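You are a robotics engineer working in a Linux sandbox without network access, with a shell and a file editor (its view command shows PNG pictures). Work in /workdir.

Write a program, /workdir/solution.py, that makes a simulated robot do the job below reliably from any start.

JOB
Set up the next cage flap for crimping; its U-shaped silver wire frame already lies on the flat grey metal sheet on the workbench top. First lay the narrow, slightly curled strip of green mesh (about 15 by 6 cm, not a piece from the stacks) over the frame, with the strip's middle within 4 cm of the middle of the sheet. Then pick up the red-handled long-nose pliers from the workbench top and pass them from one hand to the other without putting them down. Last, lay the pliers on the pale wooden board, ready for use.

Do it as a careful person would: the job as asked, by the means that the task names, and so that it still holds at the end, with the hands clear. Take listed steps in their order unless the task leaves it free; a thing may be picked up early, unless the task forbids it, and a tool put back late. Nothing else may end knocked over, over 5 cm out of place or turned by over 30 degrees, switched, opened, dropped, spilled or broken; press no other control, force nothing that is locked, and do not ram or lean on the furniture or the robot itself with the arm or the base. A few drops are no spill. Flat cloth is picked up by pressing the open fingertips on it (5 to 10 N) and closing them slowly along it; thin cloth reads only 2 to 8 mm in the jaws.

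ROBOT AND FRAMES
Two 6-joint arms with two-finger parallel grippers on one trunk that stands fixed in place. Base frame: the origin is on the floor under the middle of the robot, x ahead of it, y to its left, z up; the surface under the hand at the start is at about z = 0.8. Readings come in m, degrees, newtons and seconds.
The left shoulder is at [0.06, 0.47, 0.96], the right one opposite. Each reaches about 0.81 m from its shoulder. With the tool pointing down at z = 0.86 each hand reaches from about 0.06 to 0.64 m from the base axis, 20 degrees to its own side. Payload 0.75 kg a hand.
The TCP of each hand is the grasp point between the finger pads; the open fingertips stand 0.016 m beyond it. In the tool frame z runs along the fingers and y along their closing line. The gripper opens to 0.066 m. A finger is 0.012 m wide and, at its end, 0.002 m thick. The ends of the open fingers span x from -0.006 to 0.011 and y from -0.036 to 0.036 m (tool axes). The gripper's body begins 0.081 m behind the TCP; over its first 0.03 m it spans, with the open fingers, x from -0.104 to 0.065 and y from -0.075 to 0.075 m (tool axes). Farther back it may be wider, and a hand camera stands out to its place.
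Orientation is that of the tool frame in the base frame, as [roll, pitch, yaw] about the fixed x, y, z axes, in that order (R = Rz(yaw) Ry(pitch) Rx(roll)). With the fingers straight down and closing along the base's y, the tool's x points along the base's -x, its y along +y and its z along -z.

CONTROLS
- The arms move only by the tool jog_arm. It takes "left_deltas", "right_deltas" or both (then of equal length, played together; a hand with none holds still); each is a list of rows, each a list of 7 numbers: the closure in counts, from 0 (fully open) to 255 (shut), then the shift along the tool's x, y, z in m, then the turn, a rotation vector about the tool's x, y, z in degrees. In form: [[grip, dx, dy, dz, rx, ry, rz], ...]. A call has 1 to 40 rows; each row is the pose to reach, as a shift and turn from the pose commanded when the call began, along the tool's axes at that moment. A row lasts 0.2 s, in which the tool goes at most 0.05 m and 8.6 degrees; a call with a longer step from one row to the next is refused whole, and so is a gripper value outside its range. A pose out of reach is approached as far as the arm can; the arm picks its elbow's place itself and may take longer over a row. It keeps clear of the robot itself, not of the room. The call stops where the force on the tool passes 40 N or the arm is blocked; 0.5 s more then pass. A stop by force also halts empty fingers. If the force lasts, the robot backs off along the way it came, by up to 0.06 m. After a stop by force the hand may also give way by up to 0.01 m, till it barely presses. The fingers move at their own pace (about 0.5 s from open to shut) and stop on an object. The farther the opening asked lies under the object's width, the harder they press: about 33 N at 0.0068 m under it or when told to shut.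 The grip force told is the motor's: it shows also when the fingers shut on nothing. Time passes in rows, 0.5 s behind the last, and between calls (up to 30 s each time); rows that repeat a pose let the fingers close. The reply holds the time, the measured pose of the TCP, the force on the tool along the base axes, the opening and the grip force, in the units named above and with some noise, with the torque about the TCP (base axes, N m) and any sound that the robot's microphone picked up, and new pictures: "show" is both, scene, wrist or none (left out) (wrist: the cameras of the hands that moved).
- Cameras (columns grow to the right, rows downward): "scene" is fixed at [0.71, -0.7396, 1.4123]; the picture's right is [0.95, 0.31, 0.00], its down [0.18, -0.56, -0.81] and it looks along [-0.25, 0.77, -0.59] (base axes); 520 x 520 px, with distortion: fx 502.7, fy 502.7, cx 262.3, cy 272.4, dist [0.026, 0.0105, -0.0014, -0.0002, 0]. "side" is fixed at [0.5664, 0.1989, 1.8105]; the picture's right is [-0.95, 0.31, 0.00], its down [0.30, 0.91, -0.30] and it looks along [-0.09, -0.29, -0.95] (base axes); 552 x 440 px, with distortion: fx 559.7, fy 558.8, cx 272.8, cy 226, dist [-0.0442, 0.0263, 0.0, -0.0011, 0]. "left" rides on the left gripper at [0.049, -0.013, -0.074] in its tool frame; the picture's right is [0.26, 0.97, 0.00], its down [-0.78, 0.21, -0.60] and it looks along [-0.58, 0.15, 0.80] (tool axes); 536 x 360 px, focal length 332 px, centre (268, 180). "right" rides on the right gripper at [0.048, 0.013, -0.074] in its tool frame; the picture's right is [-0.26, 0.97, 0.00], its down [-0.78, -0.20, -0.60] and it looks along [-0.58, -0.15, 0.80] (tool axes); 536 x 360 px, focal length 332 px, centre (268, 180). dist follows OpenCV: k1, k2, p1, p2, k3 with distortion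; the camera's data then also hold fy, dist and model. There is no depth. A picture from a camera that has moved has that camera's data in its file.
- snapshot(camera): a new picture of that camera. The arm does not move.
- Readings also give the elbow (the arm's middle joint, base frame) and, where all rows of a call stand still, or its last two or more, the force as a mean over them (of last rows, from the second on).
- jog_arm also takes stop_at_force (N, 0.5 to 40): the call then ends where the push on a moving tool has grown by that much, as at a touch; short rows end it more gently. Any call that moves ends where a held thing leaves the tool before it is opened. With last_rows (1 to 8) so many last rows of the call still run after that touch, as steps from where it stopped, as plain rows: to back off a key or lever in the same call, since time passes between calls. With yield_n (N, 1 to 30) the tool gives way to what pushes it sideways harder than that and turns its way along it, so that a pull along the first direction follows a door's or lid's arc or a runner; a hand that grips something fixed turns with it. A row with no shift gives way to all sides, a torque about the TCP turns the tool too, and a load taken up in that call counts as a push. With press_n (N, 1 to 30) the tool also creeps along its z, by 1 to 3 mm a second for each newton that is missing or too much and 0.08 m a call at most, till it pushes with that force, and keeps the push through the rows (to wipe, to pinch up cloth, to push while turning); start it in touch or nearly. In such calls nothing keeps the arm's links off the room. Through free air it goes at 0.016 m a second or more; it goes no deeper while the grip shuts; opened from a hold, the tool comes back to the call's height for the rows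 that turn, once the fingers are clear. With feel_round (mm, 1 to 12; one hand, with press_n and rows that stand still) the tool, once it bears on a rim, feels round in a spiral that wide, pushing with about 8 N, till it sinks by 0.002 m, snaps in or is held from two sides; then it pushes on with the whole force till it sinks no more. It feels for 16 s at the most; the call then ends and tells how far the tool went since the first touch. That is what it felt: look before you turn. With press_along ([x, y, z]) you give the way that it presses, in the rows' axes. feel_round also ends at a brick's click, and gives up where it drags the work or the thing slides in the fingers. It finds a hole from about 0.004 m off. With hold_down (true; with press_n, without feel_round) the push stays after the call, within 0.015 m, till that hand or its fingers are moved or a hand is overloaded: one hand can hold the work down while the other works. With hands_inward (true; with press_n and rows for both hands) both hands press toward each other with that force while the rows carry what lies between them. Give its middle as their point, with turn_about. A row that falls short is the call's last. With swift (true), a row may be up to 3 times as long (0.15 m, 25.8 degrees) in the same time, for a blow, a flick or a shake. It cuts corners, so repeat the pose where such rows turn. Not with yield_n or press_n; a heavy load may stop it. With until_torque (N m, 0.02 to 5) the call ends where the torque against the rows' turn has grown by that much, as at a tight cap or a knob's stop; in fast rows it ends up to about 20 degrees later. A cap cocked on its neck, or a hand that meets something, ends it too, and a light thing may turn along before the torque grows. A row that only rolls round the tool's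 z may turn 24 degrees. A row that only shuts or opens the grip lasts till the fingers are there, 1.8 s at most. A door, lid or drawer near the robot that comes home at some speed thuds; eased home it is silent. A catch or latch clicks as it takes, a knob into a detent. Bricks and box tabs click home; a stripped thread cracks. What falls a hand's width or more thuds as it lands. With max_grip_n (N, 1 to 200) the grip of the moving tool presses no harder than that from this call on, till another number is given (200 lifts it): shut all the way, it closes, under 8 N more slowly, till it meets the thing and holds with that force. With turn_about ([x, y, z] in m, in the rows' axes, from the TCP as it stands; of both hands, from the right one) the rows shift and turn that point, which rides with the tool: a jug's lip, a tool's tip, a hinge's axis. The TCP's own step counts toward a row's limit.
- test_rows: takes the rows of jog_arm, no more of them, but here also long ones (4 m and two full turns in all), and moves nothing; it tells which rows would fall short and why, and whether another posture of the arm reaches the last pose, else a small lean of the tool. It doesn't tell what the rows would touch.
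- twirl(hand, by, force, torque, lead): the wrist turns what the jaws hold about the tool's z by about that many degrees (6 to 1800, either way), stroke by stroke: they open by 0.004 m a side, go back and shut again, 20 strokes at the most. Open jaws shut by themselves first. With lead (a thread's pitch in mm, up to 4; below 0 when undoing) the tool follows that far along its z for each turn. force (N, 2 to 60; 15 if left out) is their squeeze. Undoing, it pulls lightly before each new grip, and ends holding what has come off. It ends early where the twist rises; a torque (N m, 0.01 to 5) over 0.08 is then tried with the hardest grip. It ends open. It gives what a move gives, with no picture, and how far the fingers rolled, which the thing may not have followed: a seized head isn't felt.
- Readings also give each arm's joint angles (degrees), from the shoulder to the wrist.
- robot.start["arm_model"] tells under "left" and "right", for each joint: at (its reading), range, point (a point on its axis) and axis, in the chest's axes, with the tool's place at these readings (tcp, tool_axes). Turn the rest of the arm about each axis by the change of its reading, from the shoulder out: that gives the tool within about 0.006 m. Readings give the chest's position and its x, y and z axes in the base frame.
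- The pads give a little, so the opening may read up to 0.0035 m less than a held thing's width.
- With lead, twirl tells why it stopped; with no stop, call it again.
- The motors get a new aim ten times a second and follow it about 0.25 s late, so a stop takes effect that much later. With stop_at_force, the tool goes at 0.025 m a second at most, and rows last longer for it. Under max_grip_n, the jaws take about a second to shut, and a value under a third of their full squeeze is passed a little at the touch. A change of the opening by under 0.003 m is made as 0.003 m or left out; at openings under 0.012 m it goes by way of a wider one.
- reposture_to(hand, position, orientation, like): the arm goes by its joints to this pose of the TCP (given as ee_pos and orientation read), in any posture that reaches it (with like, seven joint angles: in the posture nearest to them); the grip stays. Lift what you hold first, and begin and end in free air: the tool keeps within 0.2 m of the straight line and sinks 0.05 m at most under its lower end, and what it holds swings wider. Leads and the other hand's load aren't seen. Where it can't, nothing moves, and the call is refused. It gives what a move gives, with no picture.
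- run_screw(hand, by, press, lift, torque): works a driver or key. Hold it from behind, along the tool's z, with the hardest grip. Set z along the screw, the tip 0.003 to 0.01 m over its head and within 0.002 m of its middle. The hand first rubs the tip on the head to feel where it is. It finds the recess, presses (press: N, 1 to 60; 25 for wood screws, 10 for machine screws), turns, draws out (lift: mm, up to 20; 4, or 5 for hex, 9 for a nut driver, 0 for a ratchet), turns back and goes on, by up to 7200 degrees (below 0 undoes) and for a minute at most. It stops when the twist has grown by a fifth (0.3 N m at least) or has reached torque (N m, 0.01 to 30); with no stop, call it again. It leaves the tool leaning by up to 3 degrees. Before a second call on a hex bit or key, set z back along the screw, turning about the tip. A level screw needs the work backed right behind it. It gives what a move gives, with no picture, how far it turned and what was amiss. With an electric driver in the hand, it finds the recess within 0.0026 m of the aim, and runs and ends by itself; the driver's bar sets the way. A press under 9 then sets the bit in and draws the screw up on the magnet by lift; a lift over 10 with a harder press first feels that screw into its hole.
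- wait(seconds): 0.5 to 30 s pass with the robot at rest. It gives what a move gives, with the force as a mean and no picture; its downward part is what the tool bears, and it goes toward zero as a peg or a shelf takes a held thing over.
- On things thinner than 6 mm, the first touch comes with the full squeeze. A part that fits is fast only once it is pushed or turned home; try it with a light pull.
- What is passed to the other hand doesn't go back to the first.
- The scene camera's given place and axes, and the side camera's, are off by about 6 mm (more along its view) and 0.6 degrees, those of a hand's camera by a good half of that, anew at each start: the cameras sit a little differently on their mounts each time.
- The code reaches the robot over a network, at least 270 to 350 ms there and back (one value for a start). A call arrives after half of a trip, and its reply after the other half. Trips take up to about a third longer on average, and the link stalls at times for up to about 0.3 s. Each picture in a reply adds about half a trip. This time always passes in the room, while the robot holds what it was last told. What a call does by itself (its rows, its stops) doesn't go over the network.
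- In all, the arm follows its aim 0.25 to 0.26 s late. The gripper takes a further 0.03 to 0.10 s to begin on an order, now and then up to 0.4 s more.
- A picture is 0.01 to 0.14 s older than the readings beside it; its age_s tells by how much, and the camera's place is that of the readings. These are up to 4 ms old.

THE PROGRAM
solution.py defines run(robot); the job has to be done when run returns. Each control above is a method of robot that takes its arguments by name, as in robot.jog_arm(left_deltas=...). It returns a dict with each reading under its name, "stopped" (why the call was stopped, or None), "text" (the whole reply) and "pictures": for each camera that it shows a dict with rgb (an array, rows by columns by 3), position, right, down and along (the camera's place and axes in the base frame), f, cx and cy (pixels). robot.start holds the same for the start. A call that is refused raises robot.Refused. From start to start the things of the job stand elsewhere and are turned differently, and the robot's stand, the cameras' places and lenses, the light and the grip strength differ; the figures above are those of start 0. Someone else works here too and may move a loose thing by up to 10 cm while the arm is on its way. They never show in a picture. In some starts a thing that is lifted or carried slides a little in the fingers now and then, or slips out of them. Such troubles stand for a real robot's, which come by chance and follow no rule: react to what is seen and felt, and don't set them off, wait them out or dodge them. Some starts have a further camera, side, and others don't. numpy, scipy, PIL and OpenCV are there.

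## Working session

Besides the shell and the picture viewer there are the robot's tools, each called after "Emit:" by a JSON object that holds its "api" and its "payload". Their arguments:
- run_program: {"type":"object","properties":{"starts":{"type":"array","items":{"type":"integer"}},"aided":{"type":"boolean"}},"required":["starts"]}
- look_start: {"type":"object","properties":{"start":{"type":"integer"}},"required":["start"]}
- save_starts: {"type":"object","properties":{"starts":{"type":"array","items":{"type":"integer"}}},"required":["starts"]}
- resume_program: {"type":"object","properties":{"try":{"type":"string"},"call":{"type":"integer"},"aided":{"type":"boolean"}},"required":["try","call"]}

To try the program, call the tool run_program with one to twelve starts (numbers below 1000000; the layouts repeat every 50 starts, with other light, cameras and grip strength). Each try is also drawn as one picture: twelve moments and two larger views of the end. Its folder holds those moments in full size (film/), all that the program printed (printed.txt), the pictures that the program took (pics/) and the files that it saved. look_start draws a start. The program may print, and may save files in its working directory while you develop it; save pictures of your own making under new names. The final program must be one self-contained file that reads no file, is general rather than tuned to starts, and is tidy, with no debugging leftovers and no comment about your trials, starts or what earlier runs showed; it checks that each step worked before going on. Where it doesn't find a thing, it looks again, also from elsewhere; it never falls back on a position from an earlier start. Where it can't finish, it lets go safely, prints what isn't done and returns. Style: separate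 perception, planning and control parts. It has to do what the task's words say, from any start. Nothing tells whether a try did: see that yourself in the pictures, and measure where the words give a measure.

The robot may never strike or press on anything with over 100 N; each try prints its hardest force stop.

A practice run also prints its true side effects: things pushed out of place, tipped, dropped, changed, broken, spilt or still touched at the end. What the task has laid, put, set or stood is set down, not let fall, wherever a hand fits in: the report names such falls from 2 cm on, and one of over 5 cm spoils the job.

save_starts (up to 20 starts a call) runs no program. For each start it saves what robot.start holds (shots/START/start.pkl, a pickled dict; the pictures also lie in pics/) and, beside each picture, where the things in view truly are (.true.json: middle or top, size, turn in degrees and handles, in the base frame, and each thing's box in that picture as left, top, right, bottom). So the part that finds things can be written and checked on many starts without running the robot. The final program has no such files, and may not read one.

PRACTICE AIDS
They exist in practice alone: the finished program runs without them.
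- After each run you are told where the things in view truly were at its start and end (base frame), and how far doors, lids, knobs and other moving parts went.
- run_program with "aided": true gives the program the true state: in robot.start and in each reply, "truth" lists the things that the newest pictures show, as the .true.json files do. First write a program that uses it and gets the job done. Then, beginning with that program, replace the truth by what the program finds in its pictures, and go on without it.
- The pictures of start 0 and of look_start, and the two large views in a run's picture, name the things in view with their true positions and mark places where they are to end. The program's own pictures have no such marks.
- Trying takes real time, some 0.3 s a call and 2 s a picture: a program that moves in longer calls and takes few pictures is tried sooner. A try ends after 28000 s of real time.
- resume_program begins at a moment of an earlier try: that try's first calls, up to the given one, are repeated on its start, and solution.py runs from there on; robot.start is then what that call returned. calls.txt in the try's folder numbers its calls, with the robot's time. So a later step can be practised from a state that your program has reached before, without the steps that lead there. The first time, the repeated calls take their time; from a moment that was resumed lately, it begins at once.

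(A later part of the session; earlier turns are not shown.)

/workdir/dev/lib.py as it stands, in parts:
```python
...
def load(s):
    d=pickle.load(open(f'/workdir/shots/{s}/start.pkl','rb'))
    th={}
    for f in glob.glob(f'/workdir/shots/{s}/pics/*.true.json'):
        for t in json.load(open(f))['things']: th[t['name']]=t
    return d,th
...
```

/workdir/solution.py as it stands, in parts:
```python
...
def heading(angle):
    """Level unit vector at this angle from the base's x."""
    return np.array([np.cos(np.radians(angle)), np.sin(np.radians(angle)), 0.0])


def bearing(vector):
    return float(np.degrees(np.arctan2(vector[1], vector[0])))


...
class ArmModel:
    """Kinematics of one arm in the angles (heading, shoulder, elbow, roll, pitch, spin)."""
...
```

View /workdir/runs/086_start44/film.png

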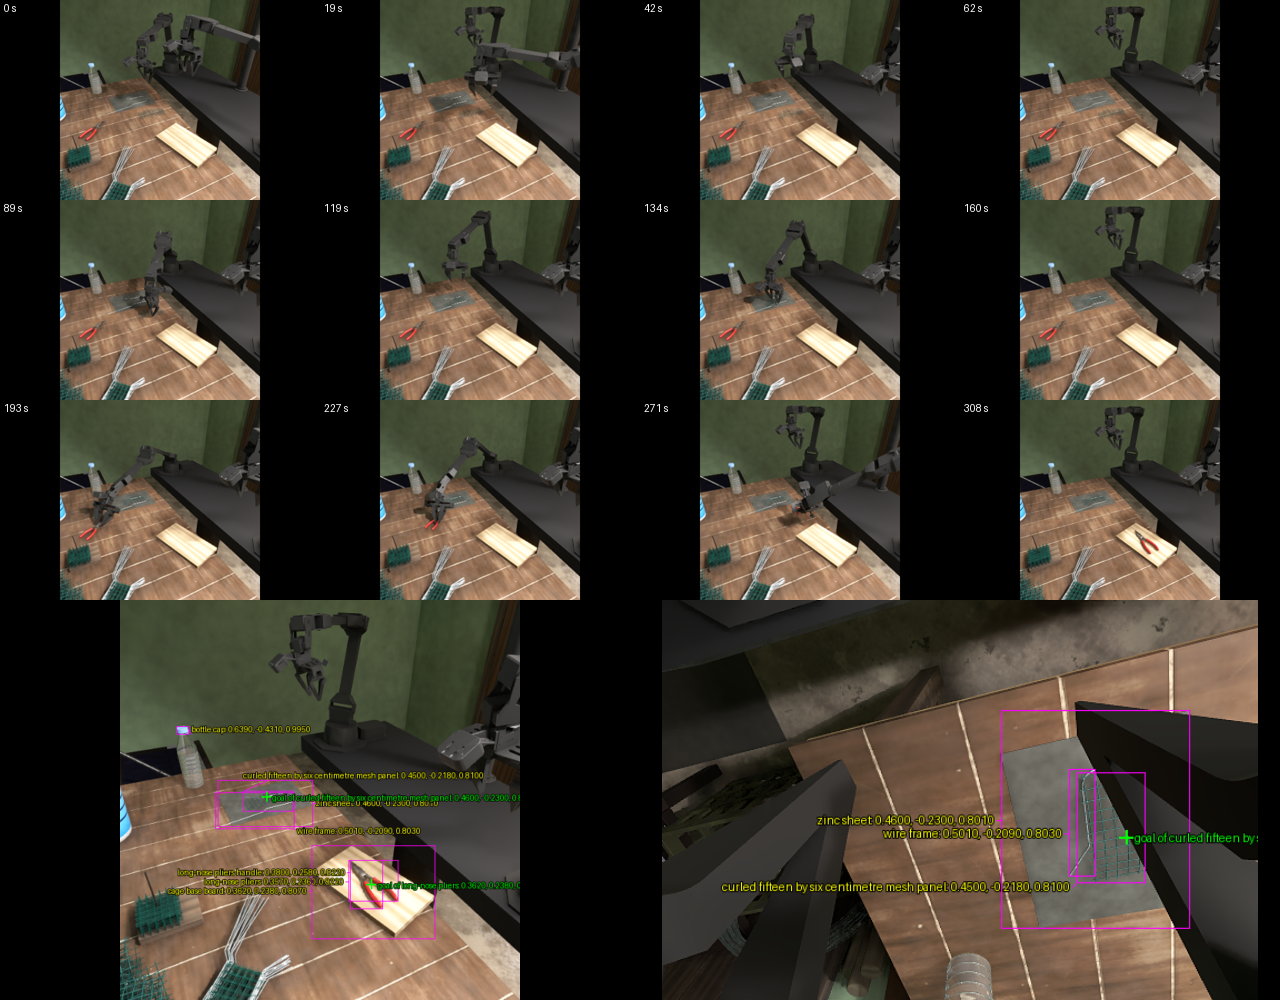

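View /workdir/runs/086_start41/film.png

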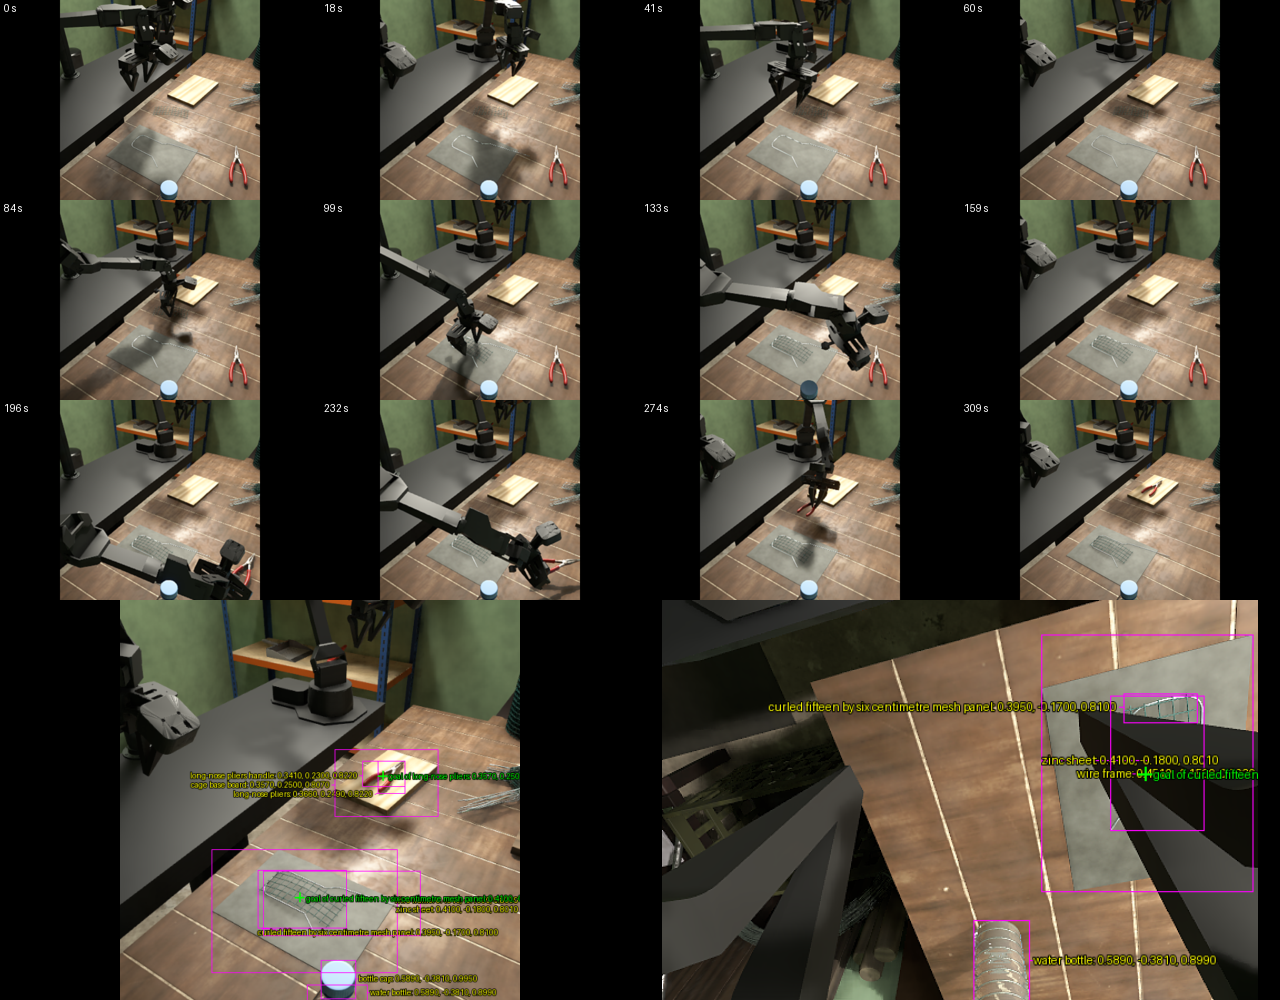

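```bash
cd /workdir && ls runs/086_start41/pics | tr '\n' ' '; echo; sed -n 45,80p runs/086_start41/calls.txt | tr '\n' ';'; echo; for s in 40 41 42 43 44 45 46 47 48 49; do echo $s $(ls runs/086_start$s/pics | grep png | tail -9 | tr '\n' ' '); done; cmp solution.py runs/086_start44/solution.py && echo identical
```

```text
000_left.json 000_left.png 000_right.json 000_right.png 000_scene.json 000_scene.png 000_side.json 000_side.png 001_left.json 001_left.png 002_right.json 002_right.png 009_left.json 009_left.png 012_left.json 012_left.png 015_left.json 015_left.png 017_left.json 017_left.png 020_left.json 020_left.png 022_right.json 022_right.png 025_right.json 025_right.png 028_right.json 028_right.png 031_right.json 031_right.png 033_right.json 033_right.png 034_scene.json 034_scene.png 035_side.json 035_side.png 038_right.json 038_right.png 040_right.json 040_right.png 043_right.json 043_right.png 046_right.json 046_right.png 053_scene.json 053_scene.png 054_side.json 054_side.png 063_right.json 063_right.png 067_left.json 067_left.png 071_right.json 071_right.png 074_right.json 074_right.png 088_right.json 088_right.png 090_right.json 090_right.png 104_right.json 104_right.png 106_right.json 106_right.png 114_right.json 114_right.png 117_right.json 117_right.png 124_left.json 124_left.png 127_left.json 127_left.png 133_left.json 133_left.png 135_left.json 135_left.png 139_left.json 139_left.png 144_scene.json 144_scene.png 145_side.json 145_side.png 153_left.json 153_left.png 156_right.json 156_right.png 
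45 98.7 s jog_arm;46 101.9 s jog_arm;47 103.3 s jog_arm;48 106.2 s jog_arm;49 106.5 s snapshot;50 113.8 s jog_arm;51 116.5 s jog_arm;52 116.8 s snapshot;53 119.9 s jog_arm;54 124.3 s jog_arm;55 124.6 s snapshot;56 132.6 s jog_arm;57 132.9 s snapshot;58 141.6 s jog_arm;59 144.8 s jog_arm;60 146.8 s jog_arm;61 149.2 s jog_arm;62 150.2 s reposture_to;63 153.2 s jog_arm;64 158.7 s jog_arm;65 160.1 s jog_arm;66 169.2 s jog_arm;67 169.5 s snapshot;68 176.6 s jog_arm;69 176.9 s snapshot;70 185.8 s jog_arm;71 188.7 s jog_arm;72 190.6 s jog_arm;73 192.9 s jog_arm;74 196.5 s jog_arm;75 202.5 s jog_arm;76 203.9 s jog_arm;77 206.9 s jog_arm;78 208.3 s jog_arm;79 211.5 s jog_arm;80 211.8 s snapshot;
40 103_left.png 105_left.png 108_left.png 110_left.png 114_left.png 121_scene.png 122_side.png 131_left.png 134_right.png
41 124_left.png 127_left.png 133_left.png 135_left.png 139_left.png 144_scene.png 145_side.png 153_left.png 156_right.png
42 133_left.png 136_left.png 142_left.png 144_left.png 148_left.png 155_scene.png 156_side.png 164_left.png 167_right.png
43 090_left.png 094_left.png 098_left.png 101_left.png 105_left.png 112_scene.png 113_side.png 121_left.png 125_right.png
44 132_left.png 135_left.png 140_left.png 142_left.png 146_left.png 152_scene.png 153_side.png 161_left.png 164_right.png
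45 105_left.png 109_left.png 114_left.png 117_left.png 121_left.png 129_scene.png 130_side.png 138_left.png 141_right.png
46 110_left.png 114_left.png 119_left.png 122_left.png 126_left.png 132_scene.png 133_side.png 141_left.png 144_right.png
47 173_left.png 175_left.png 177_left.png 179_left.png 183_left.png 189_scene.png 190_side.png 197_left.png 201_right.png
48 091_right.png 096_right.png 098_right.png 100_right.png 105_right.png 111_scene.png 112_side.png 120_right.png 122_right.png
49 091_left.png 095_left.png 103_left.png 105_left.png 110_left.png 117_scene.png 118_side.png 126_left.png 129_right.png
identical
```

```bash
cd /workdir && python3 - <<'E'
import cv2, glob, numpy as np
def tile(p, label):
    im=cv2.imread(p); im=cv2.resize(im,(int(im.shape[1]*200/im.shape[0]),200))
    out=np.zeros((200,300,3),np.uint8); out[:,:min(300,im.shape[1])]=im[:,:300]
    cv2.putText(out,label,(4,16),0,0.5,(0,255,255),1); return out
for name,ss in (('chk_a.png',range(40,45)),('chk_b.png',range(45,50))):
    rows=[]
    for s in ss:
        f=sorted(glob.glob(f'runs/086_start{s}/pics/*.png'))
        rows.append(np.hstack([tile(f[k],f'{s} {f[k].split("/")[-1][:-4]}') for k in (-8,-6,-5,-2,-1)]))
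    cv2.imwrite(name,np.vstack(rows))
E
```

```text
(no output)
```

View /workdir/chk_a.png

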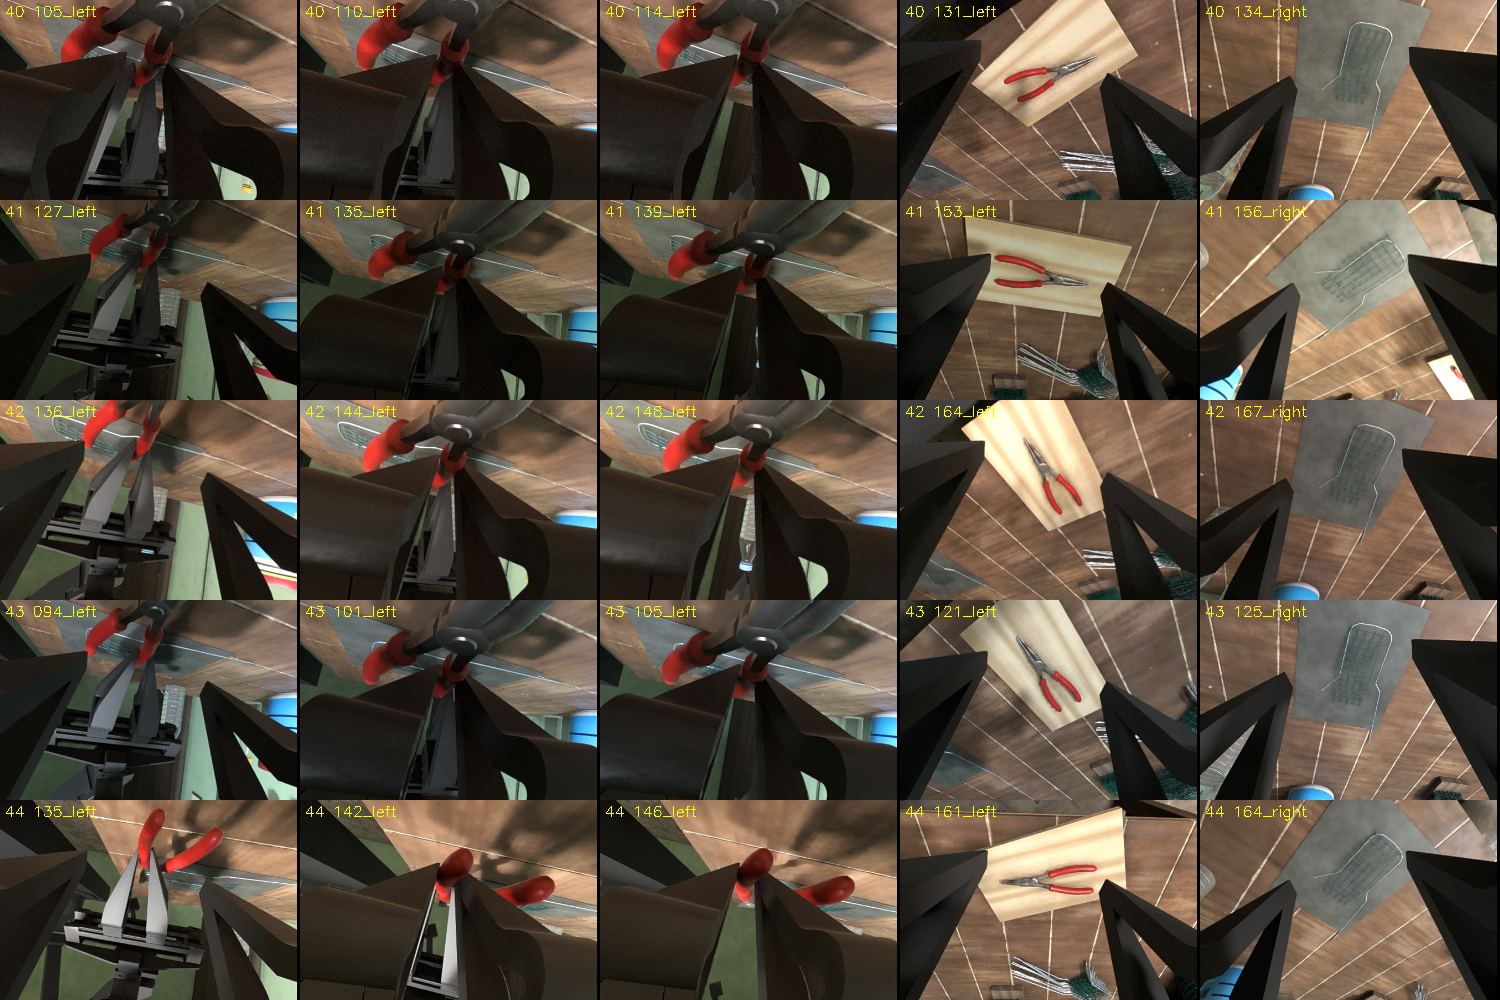

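View /workdir/chk_b.png

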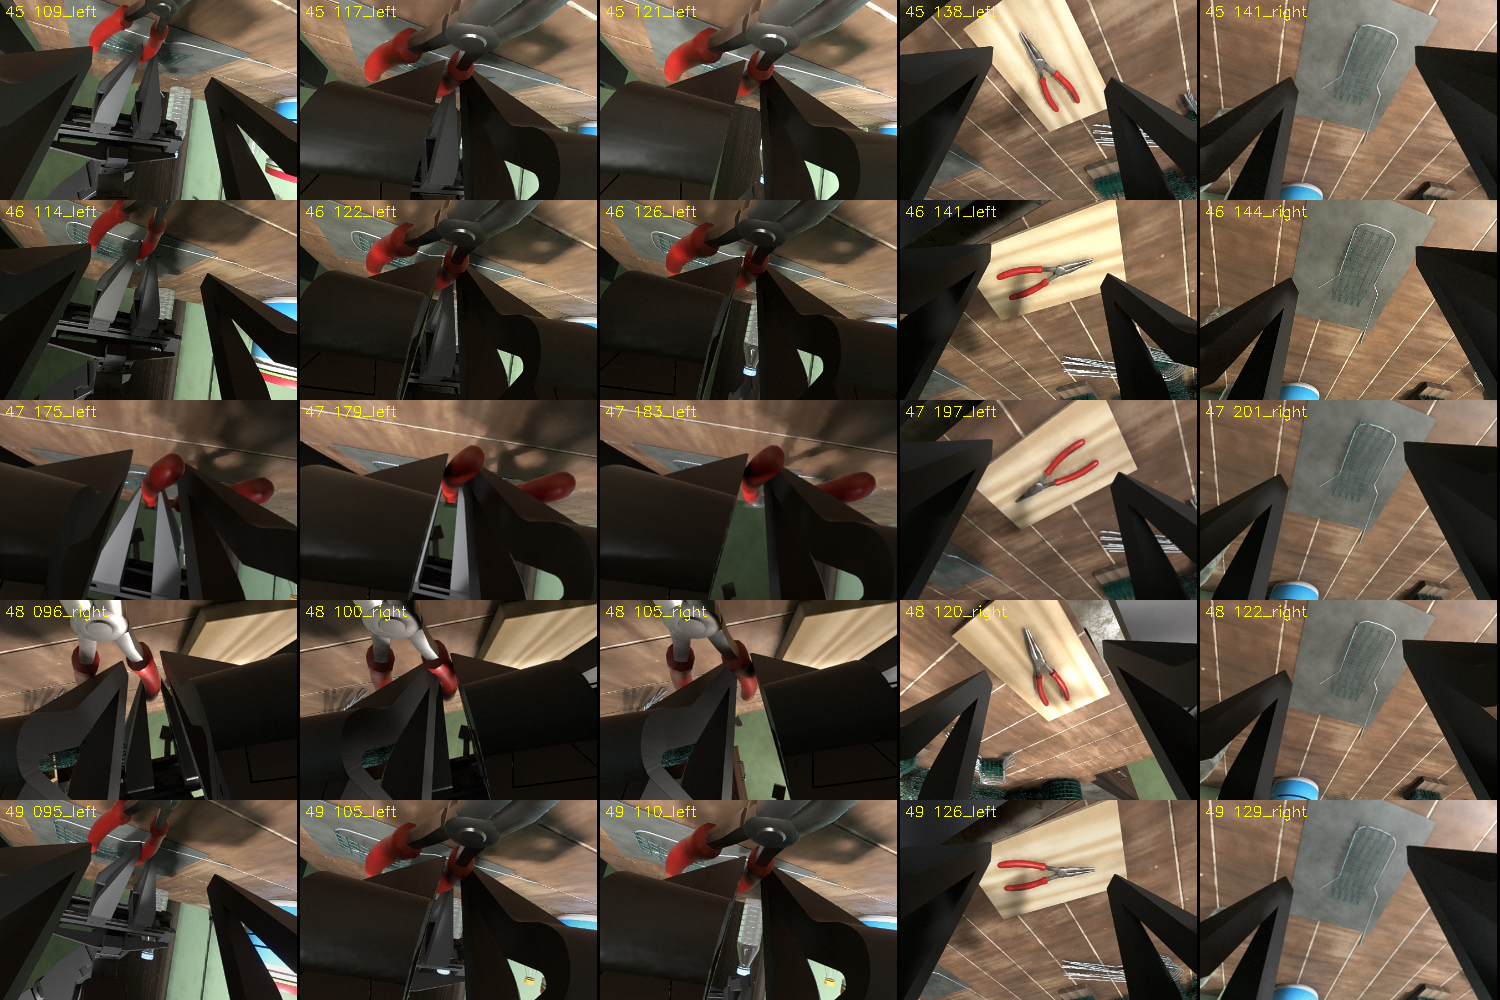

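```bash
cd /workdir && ls runs/086_start44/pics | grep png | sed -n 17,32p | tr '\n' ' '; python3 - <<'E'
import cv2, glob, numpy as np
f=[p for p in sorted(glob.glob('/workdir/runs/086_start44/pics/*.png')) if 40<int(p.split('/')[-1][:3])<66 and 'right' in p]
ims=[]
for p in f[:6]:
    im=cv2.imread(p); cv2.putText(im,p.split('/')[-1],(4,18),0,0.6,(0,255,255),1); ims.append(im)
while len(ims)%3: ims.append(np.zeros_like(ims[0]))
cv2.imwrite('/workdir/chk_c.png',np.vstack([np.hstack(ims[i:i+3]) for i in range(0,len(ims),3)]))
E
```

```text
034_scene.png 035_side.png 038_right.png 040_right.png 043_right.png 045_right.png 047_right.png 063_right.png 065_right.png 067_right.png 071_right.png 078_scene.png 079_side.png 087_right.png 091_left.png 095_right.png 
```

View /workdir/chk_c.png

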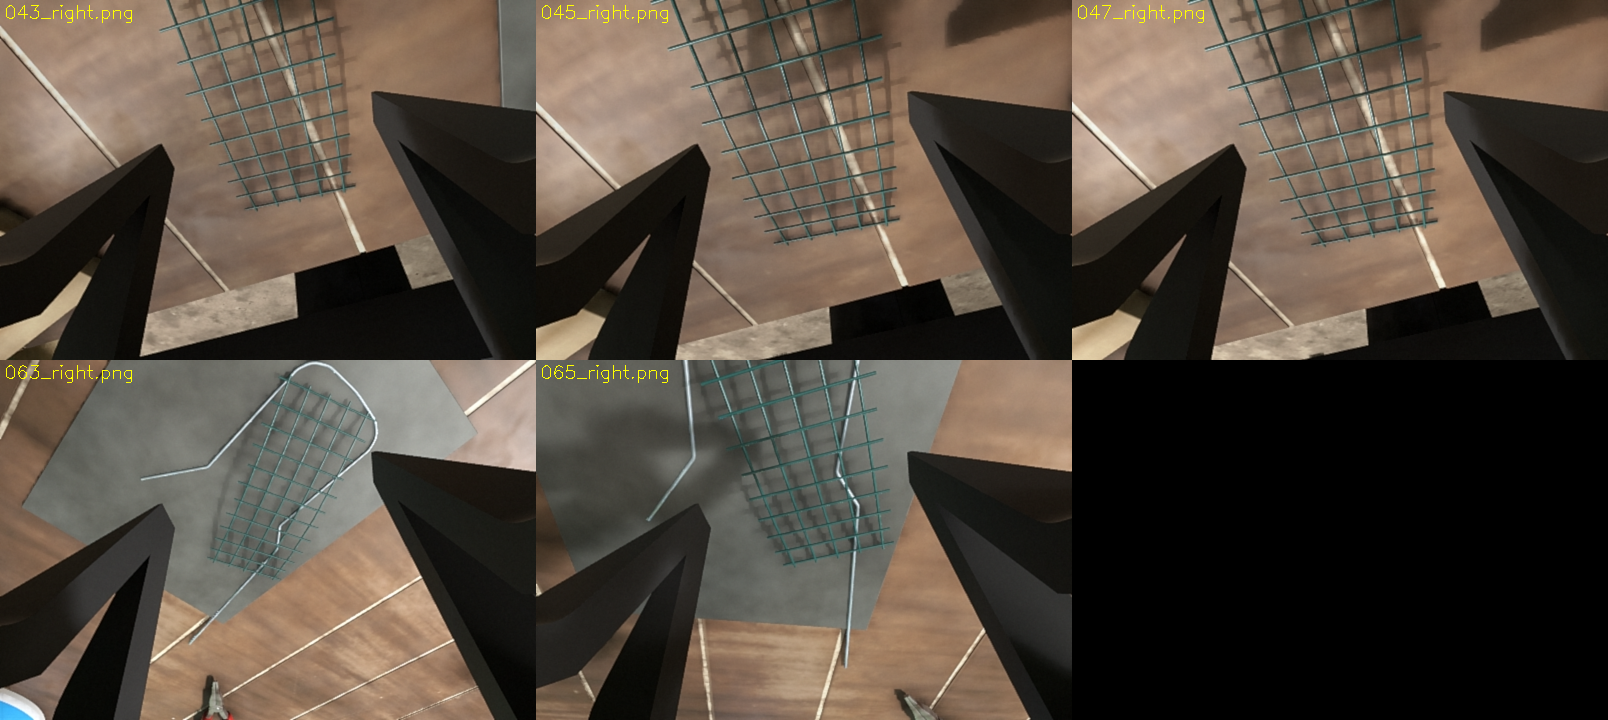

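Emit:
{"api": "run_program", "payload": {"starts": [0]}}

```text
start 0: the program ran to its end; ended at 266 s after 97 calls; force stops 0; side effects: none; picture: runs/087_start0/film.png
truly, at the start (base frame, m): curled fifteen by six centimetre mesh panel middle [0.48, -0.037, 0.807], turned 1.0 degrees; zinc sheet middle [0.46, -0.23, 0.801], turned -90.0 degrees; long-nose pliers middle [0.777, 0.01, 0.807], turned 156.0 degrees; cage base board middle [0.334, 0.16, 0.807], turned 84.0 degrees; wire frame middle [0.501, -0.209, 0.803], turned -90.0 degrees; bottle cap middle [0.639, -0.431, 0.995], turned -70.0 degrees
truly, at the end (base frame, m): curled fifteen by six centimetre mesh panel middle [0.449, -0.218, 0.81], turned -179.0 degrees; zinc sheet middle [0.46, -0.23, 0.801], turned -90.0 degrees; long-nose pliers middle [0.777, 0.01, 0.807], turned 156.0 degrees; cage base board middle [0.334, 0.16, 0.807], turned 84.0 degrees; wire frame middle [0.501, -0.209, 0.803], turned -90.0 degrees; bottle cap middle [0.639, -0.431, 0.995], turned -70.0 degrees
truly, parts that move: long-nose pliers handle turns from 0 (shut) to 30 (open) degrees: 0 at the start, 0 to 0 on the way, 0 at the end; row of wire ends turns from 0 (shut) to 100 (open) degrees: -0 at the start, -0 to -0 on the way, -0 at the end; row of wire tips turns from 0 (shut) to 120 (open) degrees: -0 at the start, -0 to -0 on the way, -0 at the end; row of wire ends turns from 0 (shut) to 100 (open) degrees: -0 at the start, -0 to -0 on the way, -0 at the end; row of wire tips turns from 0 (shut) to 120 (open) degrees: -0 at the start, -0 to -0 on the way, -0 at the end; row of wire ends turns from 0 (shut) to 100 (open) degrees: 0 at the start, 0 to 0 on the way, 0 at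 the end; row of wire tips turns from 0 (shut) to 120 (open) degrees: -0 at the start, -0 to -0 on the way, -0 at the end; row of wire ends turns from 0 (shut) to 100 (open) degrees: -0 at the start, -0 to -0 on the way, -0 at the end
Trying again: the pliers lie out of reach.
Trying again: the pliers lie out of reach.
Trying again: the pliers lie out of reach.
Trying again: the pliers lie out of reach.
Not done: pass the pliers from hand to hand; lay the pliers on the board. In the end the pliers lie out of reach.
```

```bash
cd /workdir && ls shots | head -50 | tr '\n' ' '; ls dev; python3 - <<'E'
import pickle, numpy as np, glob
import solution as S
st=pickle.load(open(sorted(glob.glob('shots/0/start.pkl') or glob.glob('shots/*/start.pkl'))[0],'rb'))
m=S.ArmModel(st,'left')
print(m.shoulder,m.upper,m.fore,m.hand,m.low,m.high)
L=m.upper+m.fore
mid=np.array([0.777,0.01,0.807]); 
for u in (0.052,0.045,0.04,0.03):
    p=mid+S.heading(156)*(u+0.024); print('u',u,p.round(3),np.linalg.norm((p-m.shoulder)[:2]).round(4), S.bearing(p-m.shoulder))
for tilt in (50,55,59,62,65,68,72,76,79):
    t=np.radians(tilt); h=m.hand+0.016
    zw=0.803+h*np.cos(t)+0.01*np.sin(t)
    print(tilt, round(np.sqrt(L**2-(0.96-zw)**2)+h*np.sin(t),4))
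E
```

```text
0 1 10 11 12 13 14 15 16 17 18 19 2 20 21 22 23 24 25 26 27 28 29 3 30 31 32 33 34 35 36 37 38 39 4 5 6 7 8 9 an10.py
an11.py
an12.py
an13.py
an14.py
an15.py
an16.py
an17.py
an18.py
an19.py
an20.py
an21.py
an3.py
an30.py
an31.py
an32.py
an33.py
an34.py
an35.py
an36.py
an37.py
an38.py
an39.py
an4.py
an40.py
an41.py
an42.py
an43.py
an44.py
an5.py
an50.py
an6.py
an60.py
an61.py
an62.py
an63.py
an64.py
an7.py
an8.py
an9.py
base.py
brief.py
e1.py
e10.py
e11.py
e12.py
e13.py
e14.py
e15.py
e16.py
e2.py
e20.py
e21.py
e22.py
e23.py
e24.py
e3.py
e30.py
e31.py
e32.py
e33.py
e34.py
e35.py
e36.py
e37.py
e38.py
e39.py
e4.py
e40.py
e5.py
e6.py
e7.py
e8.py
e9.py
gripfit.py
gripfit2.py
gripfit3.py
ids.txt
lib.py
log.py
mk.sh
mkreplay.py
off.py
pics.py
plan.py
reach.py
rep.py
res.py
seam.py
seams.py
sheet.py
t1.py
t2.py
table.py
tips.pkl
tug.sh
zoom.py
[0.060194 0.470088 0.9601  ] 0.30587424038869626 0.2999165443385323 0.19971464643394082 [-175.03016275 -182.76775498   -9.23385055 -174.95495191 -105.0224249
 -175.05330953] [174.96983725  -8.76775498 166.76614945 175.04504809 125.9775751
 174.94669047]
u 0.052 [0.708 0.041 0.807] 0.7767 -33.54224878633375
u 0.045 [0.714 0.038 0.807] 0.7836 -33.45740234040584
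u 0.04 [0.719 0.036 0.807] 0.7886 -33.39770744485029
u 0.03 [0.728 0.032 0.807] 0.7984 -33.28053066293759
50 0.7709
55 0.782
59 0.7895
62 0.7944
65 0.7986
68 0.8021
72 0.8055
76 0.8076
79 0.8082
```

View /workdir/runs/087_start0/film.png

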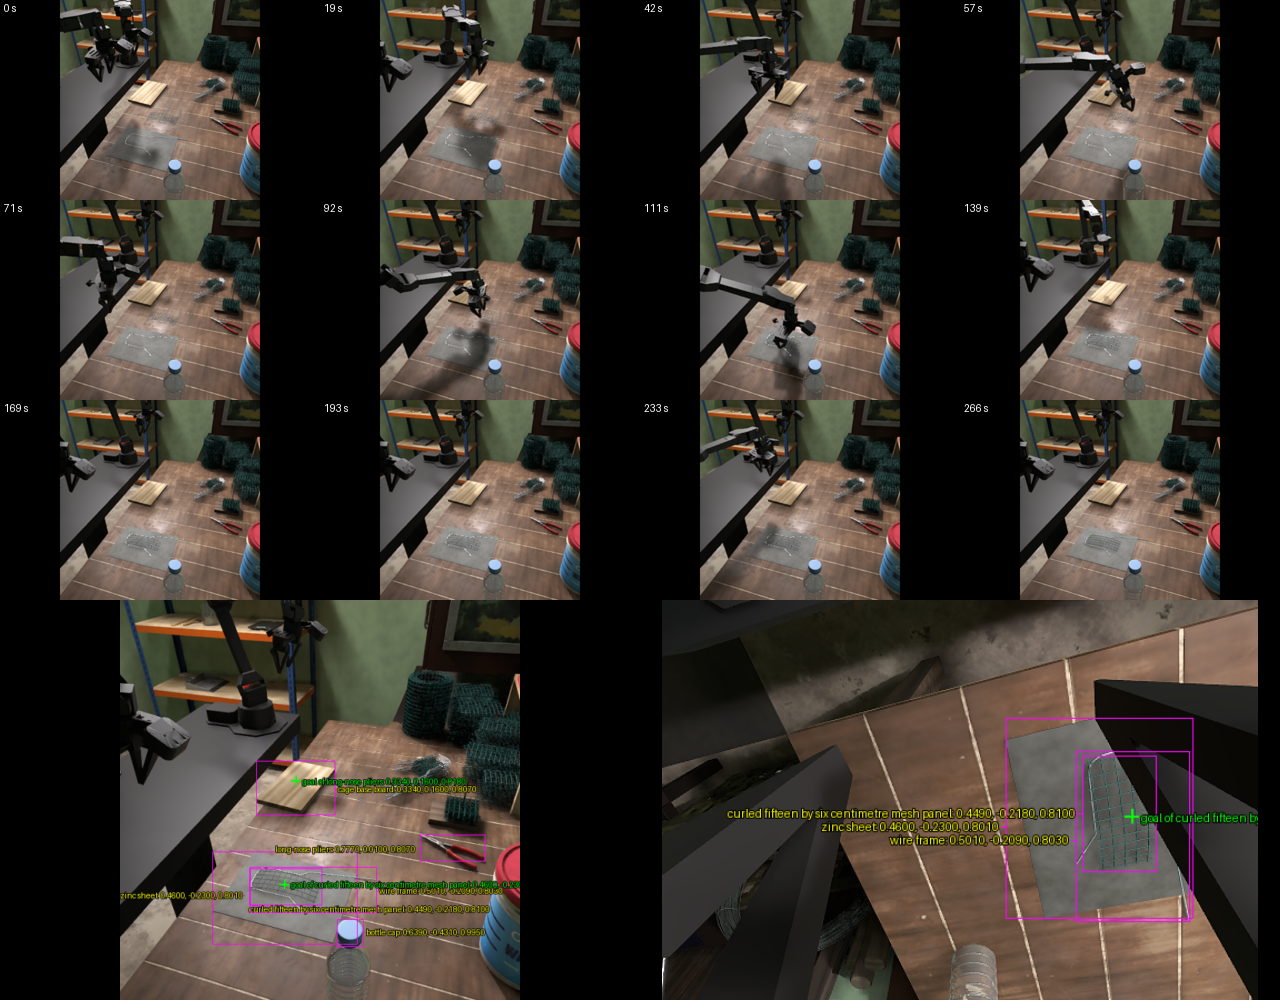

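```bash
cd /workdir && cat dev/plan.py; echo ------; cat dev/off.py; echo ------; cat dev/reach.py; echo -----; cat dev/rep.py; echo ----; cat dev/log.py; ls -d runs/*_start0 runs/*start[0-9]*[05]0 2>/dev/null
```

```text
exec(open('dev/off.py').read())
def things_of(th):
    f=lambda n,z,d=0: flat_pose(*th[n]['centre'][:2],z,th[n]['yaw']+d)
    return dict(sheet=f('zinc sheet',0.802,90),board=f('cage base board',0.815),strip=f(STRIP_NAME,0.8133),pliers=true_pliers(th))
G=bench_grid(*BENCH_AREA,MAP_STEP/3)[::3,::3]
def fake_clutter(sh):
    h=np.zeros(G.shape[:2]); X=G[...,:2]-sh.p[:2]
    def seg(a,b,r,z):
        a,b=np.array(a),np.array(b);t=np.clip((X-a)@(b-a)/((b-a)@(b-a)+1e-12),0,1); m=np.linalg.norm(X-a-t[...,None]*(b-a),axis=-1)<r; h[m]=np.maximum(h[m],z)
    seg((0.02,0.06),(0.17,0.085),0.003,0.004); seg((0.179,-0.2),(0.3,-0.28),0.035,.25); seg((0.447,-0.017),(0.6,-0.05),0.08,.25); seg((0.36,0.363),(0.42,0.37),0.05,.25); seg((0.17,0.40),(0.27,0.54),0.025,.25);seg((0.24,0.58),(0.33,0.66),0.05,.25)
    return h
def nm(g): return f"{g.hand[0]} {'END' if g.site==END else 'NECK' if g.site==NECK else str(round(g.site.u*1e3))+'+'*(g.site.v>0)} t{g.tilt} k{g.skew} s{g.swing:.0f}"
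if __name__=='__main__':
  for s in eval(sys.argv[1]):
    d,th=lib.load(s); C=Calibration(d,{h:ArmModel(d,h) for h in HANDS}); T=things_of(th); cl=fake_clutter(T['sheet']); o=f'{s:2d}'; t0=time.time()
    try:
        for k in range(3):
            goal=T['sheet']@flat_pose(-0.01,0.01,0.015,5); h,hold,P=Planner(C,T,cl).strip_move(goal)
            o+=f" s{h[0]}"; T['strip']=P
            if np.linalg.norm(P.p-goal.p)<0.001: break
        hands={'left':0,'right':0}
        for k in range(7):
            pl=Planner(C,T,cl); m=cheapest(replace(m,cost=m.cost+d) for h,d in hands.items() for m in [pl.pliers_move(h,True)])
            if m.grip is None: raise Trouble('no reach')
            g,way=m.grip,m.way; P0=T['pliers']; q=C.readings_for(g.hand,T['pliers']@g.hold)
            o+=f" | {nm(g)} e{q[2]:.0f} p{q[4]:.0f} c{m.cost:.1f}"; hands={g.hand:0,OTHER[g.hand]:6}
            if m.goal is None: break
            w=way[-1] if way else T['pliers']@g.hold; P=m.goal; o+=(' NUDGE' if way is None else '')+f" ->{np.linalg.norm(P.p-T['pliers'].p)*100:.0f}cm {wrap(P.yaw-T['pliers'].yaw):+.0f} t{np.degrees(np.arccos(-w.R[2,2])):.0f}"; T['pliers']=P
            if way and g.site in TUG_SITES: o+='\n'+str(np.array([C.readings_for(g.hand,w) for w in [(P0@g.hold).shifted(0.002*UP)]+way])[:,[1,2,4]].T)+'\n'
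        c,t=pl.taking(g); Q=pl.meeting(g,t); c,B=pl.laying(t)
        o+=f" || t{t.tilt} lay {c:.1f} e{C.readings_for(t.hand,B@t.hold)[2]:.0f} m{covers(T['board'],BOARD_SIZE,B.apply(PLIERS_POINTS)).min()*1e3:.0f}"
        if t.hand=='right':
            ok=[np.isfinite(Planner(C,dict(T,board=T['board'].shifted(r*heading(a))),cl).laying(t)[0]) for r in (0.06,0.1) for a in (0,45,90,135)]
            o+=' RIGHT '+''.join('.' if k else 'X' for k in ok)+f" board {T['board'].p[:2].round(2).tolist()} {T['board'].yaw:.0f}"
    except Trouble as e: o+=' FAIL '+str(e)
    print(o,f'{time.time()-t0:.0f}s',flush=True)
------
import pickle,sys,time,glob,json
sys.path.insert(0,'/workdir/dev'); import lib
exec(''.join(open(f).read() for f in sorted(glob.glob('/workdir/src/[a-e]_*.py'))))
np.set_printoptions(suppress=True,linewidth=200,precision=1)
def replay(run,upto=None,tips=True,tipto=24):
    run=glob.glob(f'/workdir/runs/{run}')[0]
    log=pickle.load(open(f'{run}/log.pkl','rb'));st=log[0][2]
    M={h:ArmModel(st,h) for h in HANDS};C=Calibration(st,M);last=st;sh=[]
    for i,(n,kw,r) in enumerate(log):
        if 'left_ee_pos' in r: last=r
        q={h:(M[h].from_readings(last[h+'_joint angles'],last[h+'_ee_pos']),last[h+'_width']) for h in HANDS}
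        for c,p in r['pictures'].items():
            if c in HANDS and (upto is None or i<=upto): C.learn(c,q[c][0],p)
            sh.append((i,c,p,q))
    if tips:
        for h in HANDS: C.learn_tips(h,[p for i,c,p,q in sh if c==h and i<=tipto])
    fx={}
    V=[]; B={h:[] for h in HANDS}
    for i,c,p,q in sh:
        if c in HANDS:
            o=[h for h in HANDS if h!=c][0]
            v=Sight(p,C.camera(c,q[c][0])[0],fingers(C.tool(c,q[c][0]),q[c][1])+arm_parts(C,o,*q[o]),np.median(B[c],axis=0) if len(B[c])>=5 else None); B[c].append(v.balance); v.tool=C.tool(c,q[c][0])
        else:
            if c not in fx: fx[c]=C.fixed_view(p).pose
            v=Sight(p,fx[c],sum((arm_parts(C,h,*q[h]) for h in HANDS),[]))
        v.i,v.cam,v.truth=i,c,{t['name']:t for t in log[i][2].get('truth',[])};V.append(v)
    s=int(run.split('start')[1])%50
    th=lib.load(s)[1] if s<40 else {}
    return log,C,V,th
STRIP_NAME='curled fifteen by six centimetre mesh panel'
def true_pliers(th):
    t=th['long-nose pliers']; P=flat_pose(*t['centre'],t['yaw']); return flat_pose(*P.apply([0.024,0.0097,0]),t['yaw'])
------
import sys; sys.path.insert(0,'dev')
from lib import *
from base import down
for s in range(40):
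    d,th=load(s);t=th['long-nose pliers'];a=np.radians(t['yaw']);u=np.array([np.cos(a),np.sin(a),0]);v=np.array([-np.sin(a),np.cos(a),0])
    piv=np.array(t['centre'])+0.024*u+0.0097*v
    row=[]
    for h,sy in(('R',-0.47),('L',0.47)):
        S=np.array([0.06,sy,0.96]);o=[]
        for su in(0.035,0,-0.04,-0.085):
            best='--'
            g=piv+su*u; hd=t['yaw'] if (g-S)@u>0 else t['yaw']+180
            for th_ in range(0,56,5):
                R=down(hd,th_); P=g-R@[0.0025,0,0.008]; P[2]=0.801+0.016*np.cos(np.radians(th_))+0.011*np.sin(np.radians(th_))
                if np.linalg.norm(P-0.2*R[:,2]-S)<0.597: best='%2d'%th_;break
            o.append(best)
        row.append(h+' '+' '.join(o))
    print('%2d'%s,' | '.join(row),end='\n' if s%2 else '    ||   ')
-----
import pickle,sys,time,glob
sys.path.insert(0,'/workdir/dev'); import lib
exec(''.join(open(f).read() for f in sorted(glob.glob('/workdir/src/[a-g]_*.py'))))
np.set_printoptions(suppress=True,linewidth=200,precision=2)
class End(Exception): pass
class Replay:
    class Refused(Exception): pass
    def __init__(s,run,upto=10**9):
        s.log=pickle.load(open(glob.glob(f'/workdir/runs/{run}')[0]+'/log.pkl','rb')); s.start=s.log[0][2]; s.i=0; s.upto=upto
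    def __getattr__(s,name):
        def f(**kw):
            s.i+=1
            if s.i>s.upto or s.i>=len(s.log): raise End()
            assert s.log[s.i][0]==name,(s.i,name,s.log[s.i][0])
            return s.log[s.i][2]
        return f
def job_at(run,upto):
    job=Job(Replay(run,upto))
    try: job.do()
    except End: pass
    return job
def heightmap(h):
    im=np.zeros(h.shape+(3,),np.uint8); im[h>0]=(90,90,255); im[h>0.01]=(0,200,0); im[h>0.1]=(255,60,60)
    return cv2.resize(im[::-1,::-1],None,fx=2,fy=2,interpolation=cv2.INTER_NEAREST)
----


# ---- development logging ----
import pickle,traceback
np.set_printoptions(suppress=True,linewidth=200,precision=1)
NOTES=[]
def note(*a):
    NOTES.append(' '.join(str(x) for x in a))
class Logged:
    def __init__(s,robot):
        s._r=robot; s.start=robot.start; s.Refused=robot.Refused; s.log=[('start',{},robot.start)]
    def __getattr__(s,name):
        def f(**kw):
            r=getattr(s._r,name)(**kw); s.log.append((name,kw,r))
            odd=[l for l in r['text'].split('\n') if l!='taken' and not l.startswith(('left_','right_','time_s','chest','left joints allow','right joints allow'))]
            if odd: note('   !',len(s.log)-1,name,odd)
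            return r
        return f
    def save(s): pickle.dump(s.log,open('log.pkl','wb'))
def fmt(x):
    if isinstance(x,Pose): return f'({x.p[0]:.3f},{x.p[1]:.3f},{x.p[2]:.3f} y{x.yaw:.0f} t{np.degrees(np.arccos(min(1,abs(x.R[2,2])))):.0f})'
    if isinstance(x,Grip): return f"[{x.hand[0]} {'END' if x.site==END else 'NECK' if x.site==NECK else (round(float(x.site.u),3),x.site.v)} t{x.tilt} k{x.skew} s{x.swing:.0f}]"
    if isinstance(x,Move): return f'Move {x.cost:.1f} {fmt(x.grip)} {fmt(x.goal)}'
    if isinstance(x,Arm): return x.hand[0]
    if isinstance(x,(float,np.floating)): return f'{x:.4g}'
    if isinstance(x,tuple): return '<'+' '.join(fmt(y) for y in x)+'>'
    if isinstance(x,list): return f'[{len(x)}]'
    if isinstance(x,(Shot,Sight,np.ndarray,dict)): return '.'
    return str(x)
LOG=[None]
def spy(cls,name,extra=None):
    f=getattr(cls,name)
    def g(self,*a,**k):
        try: r=f(self,*a,**k)
        except Trouble as e:
            note(len(LOG[0].log)-1,name,*map(fmt,a),'RAISED',e); raise
        note(len(LOG[0].log)-1,name,*map(fmt,a),'->',fmt(r),extra(self,*a) if extra else ''); return r
    setattr(cls,name,g)
def _e(arm,pose):
    h=arm.pose; return f"err {pose.R.T@(h.p-pose.p)*1e3} dz {(h.p-pose.p)[2]*1e3:.1f} {np.linalg.norm(rotvec(h.R@pose.R.T)):.1f} F {arm.rig.reply[arm.hand+'_ft_force']} e{arm.angles[2]:.0f} p{arm.angles[4]:.0f}"
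spy(Arm,'trace',lambda s,p,*a:_e(s,p[-1])); spy(Arm,'swing',lambda s,p,*a:_e(s,p)); spy(Arm,'squeeze',lambda s,*a:f'w{s.width*1e3:.1f} z{s.pose.p[2]*1e3:.1f}')
spy(Pattern,'search',lambda s,*a:s.cue.__name__)
for n in ('strip_move','meeting'): spy(Planner,n)
for n in ('last_look','choose_hand','measure_strip','measure_pliers','held_pliers','has_moved','strip_is_laid','pliers_are_laid','set_down','search_everywhere'): spy(Job,n)
_ho=handles_overlap
def handles_overlap(*a):
    r=_ho(*a); note(len(LOG[0].log)-1,'overlap',f'{r:.2f}'); return r
_run=run
def run(robot):
    robot=LOG[0]=Logged(robot)
    try: _run(robot)
    except Exception: print(traceback.format_exc()[-900:])
    finally:
        robot.save(); open('notes.txt','w').write('\n'.join(NOTES)+'\n')
runs/004_start0
runs/007_start0
runs/071_start0
runs/072_start0
runs/087_start0
```

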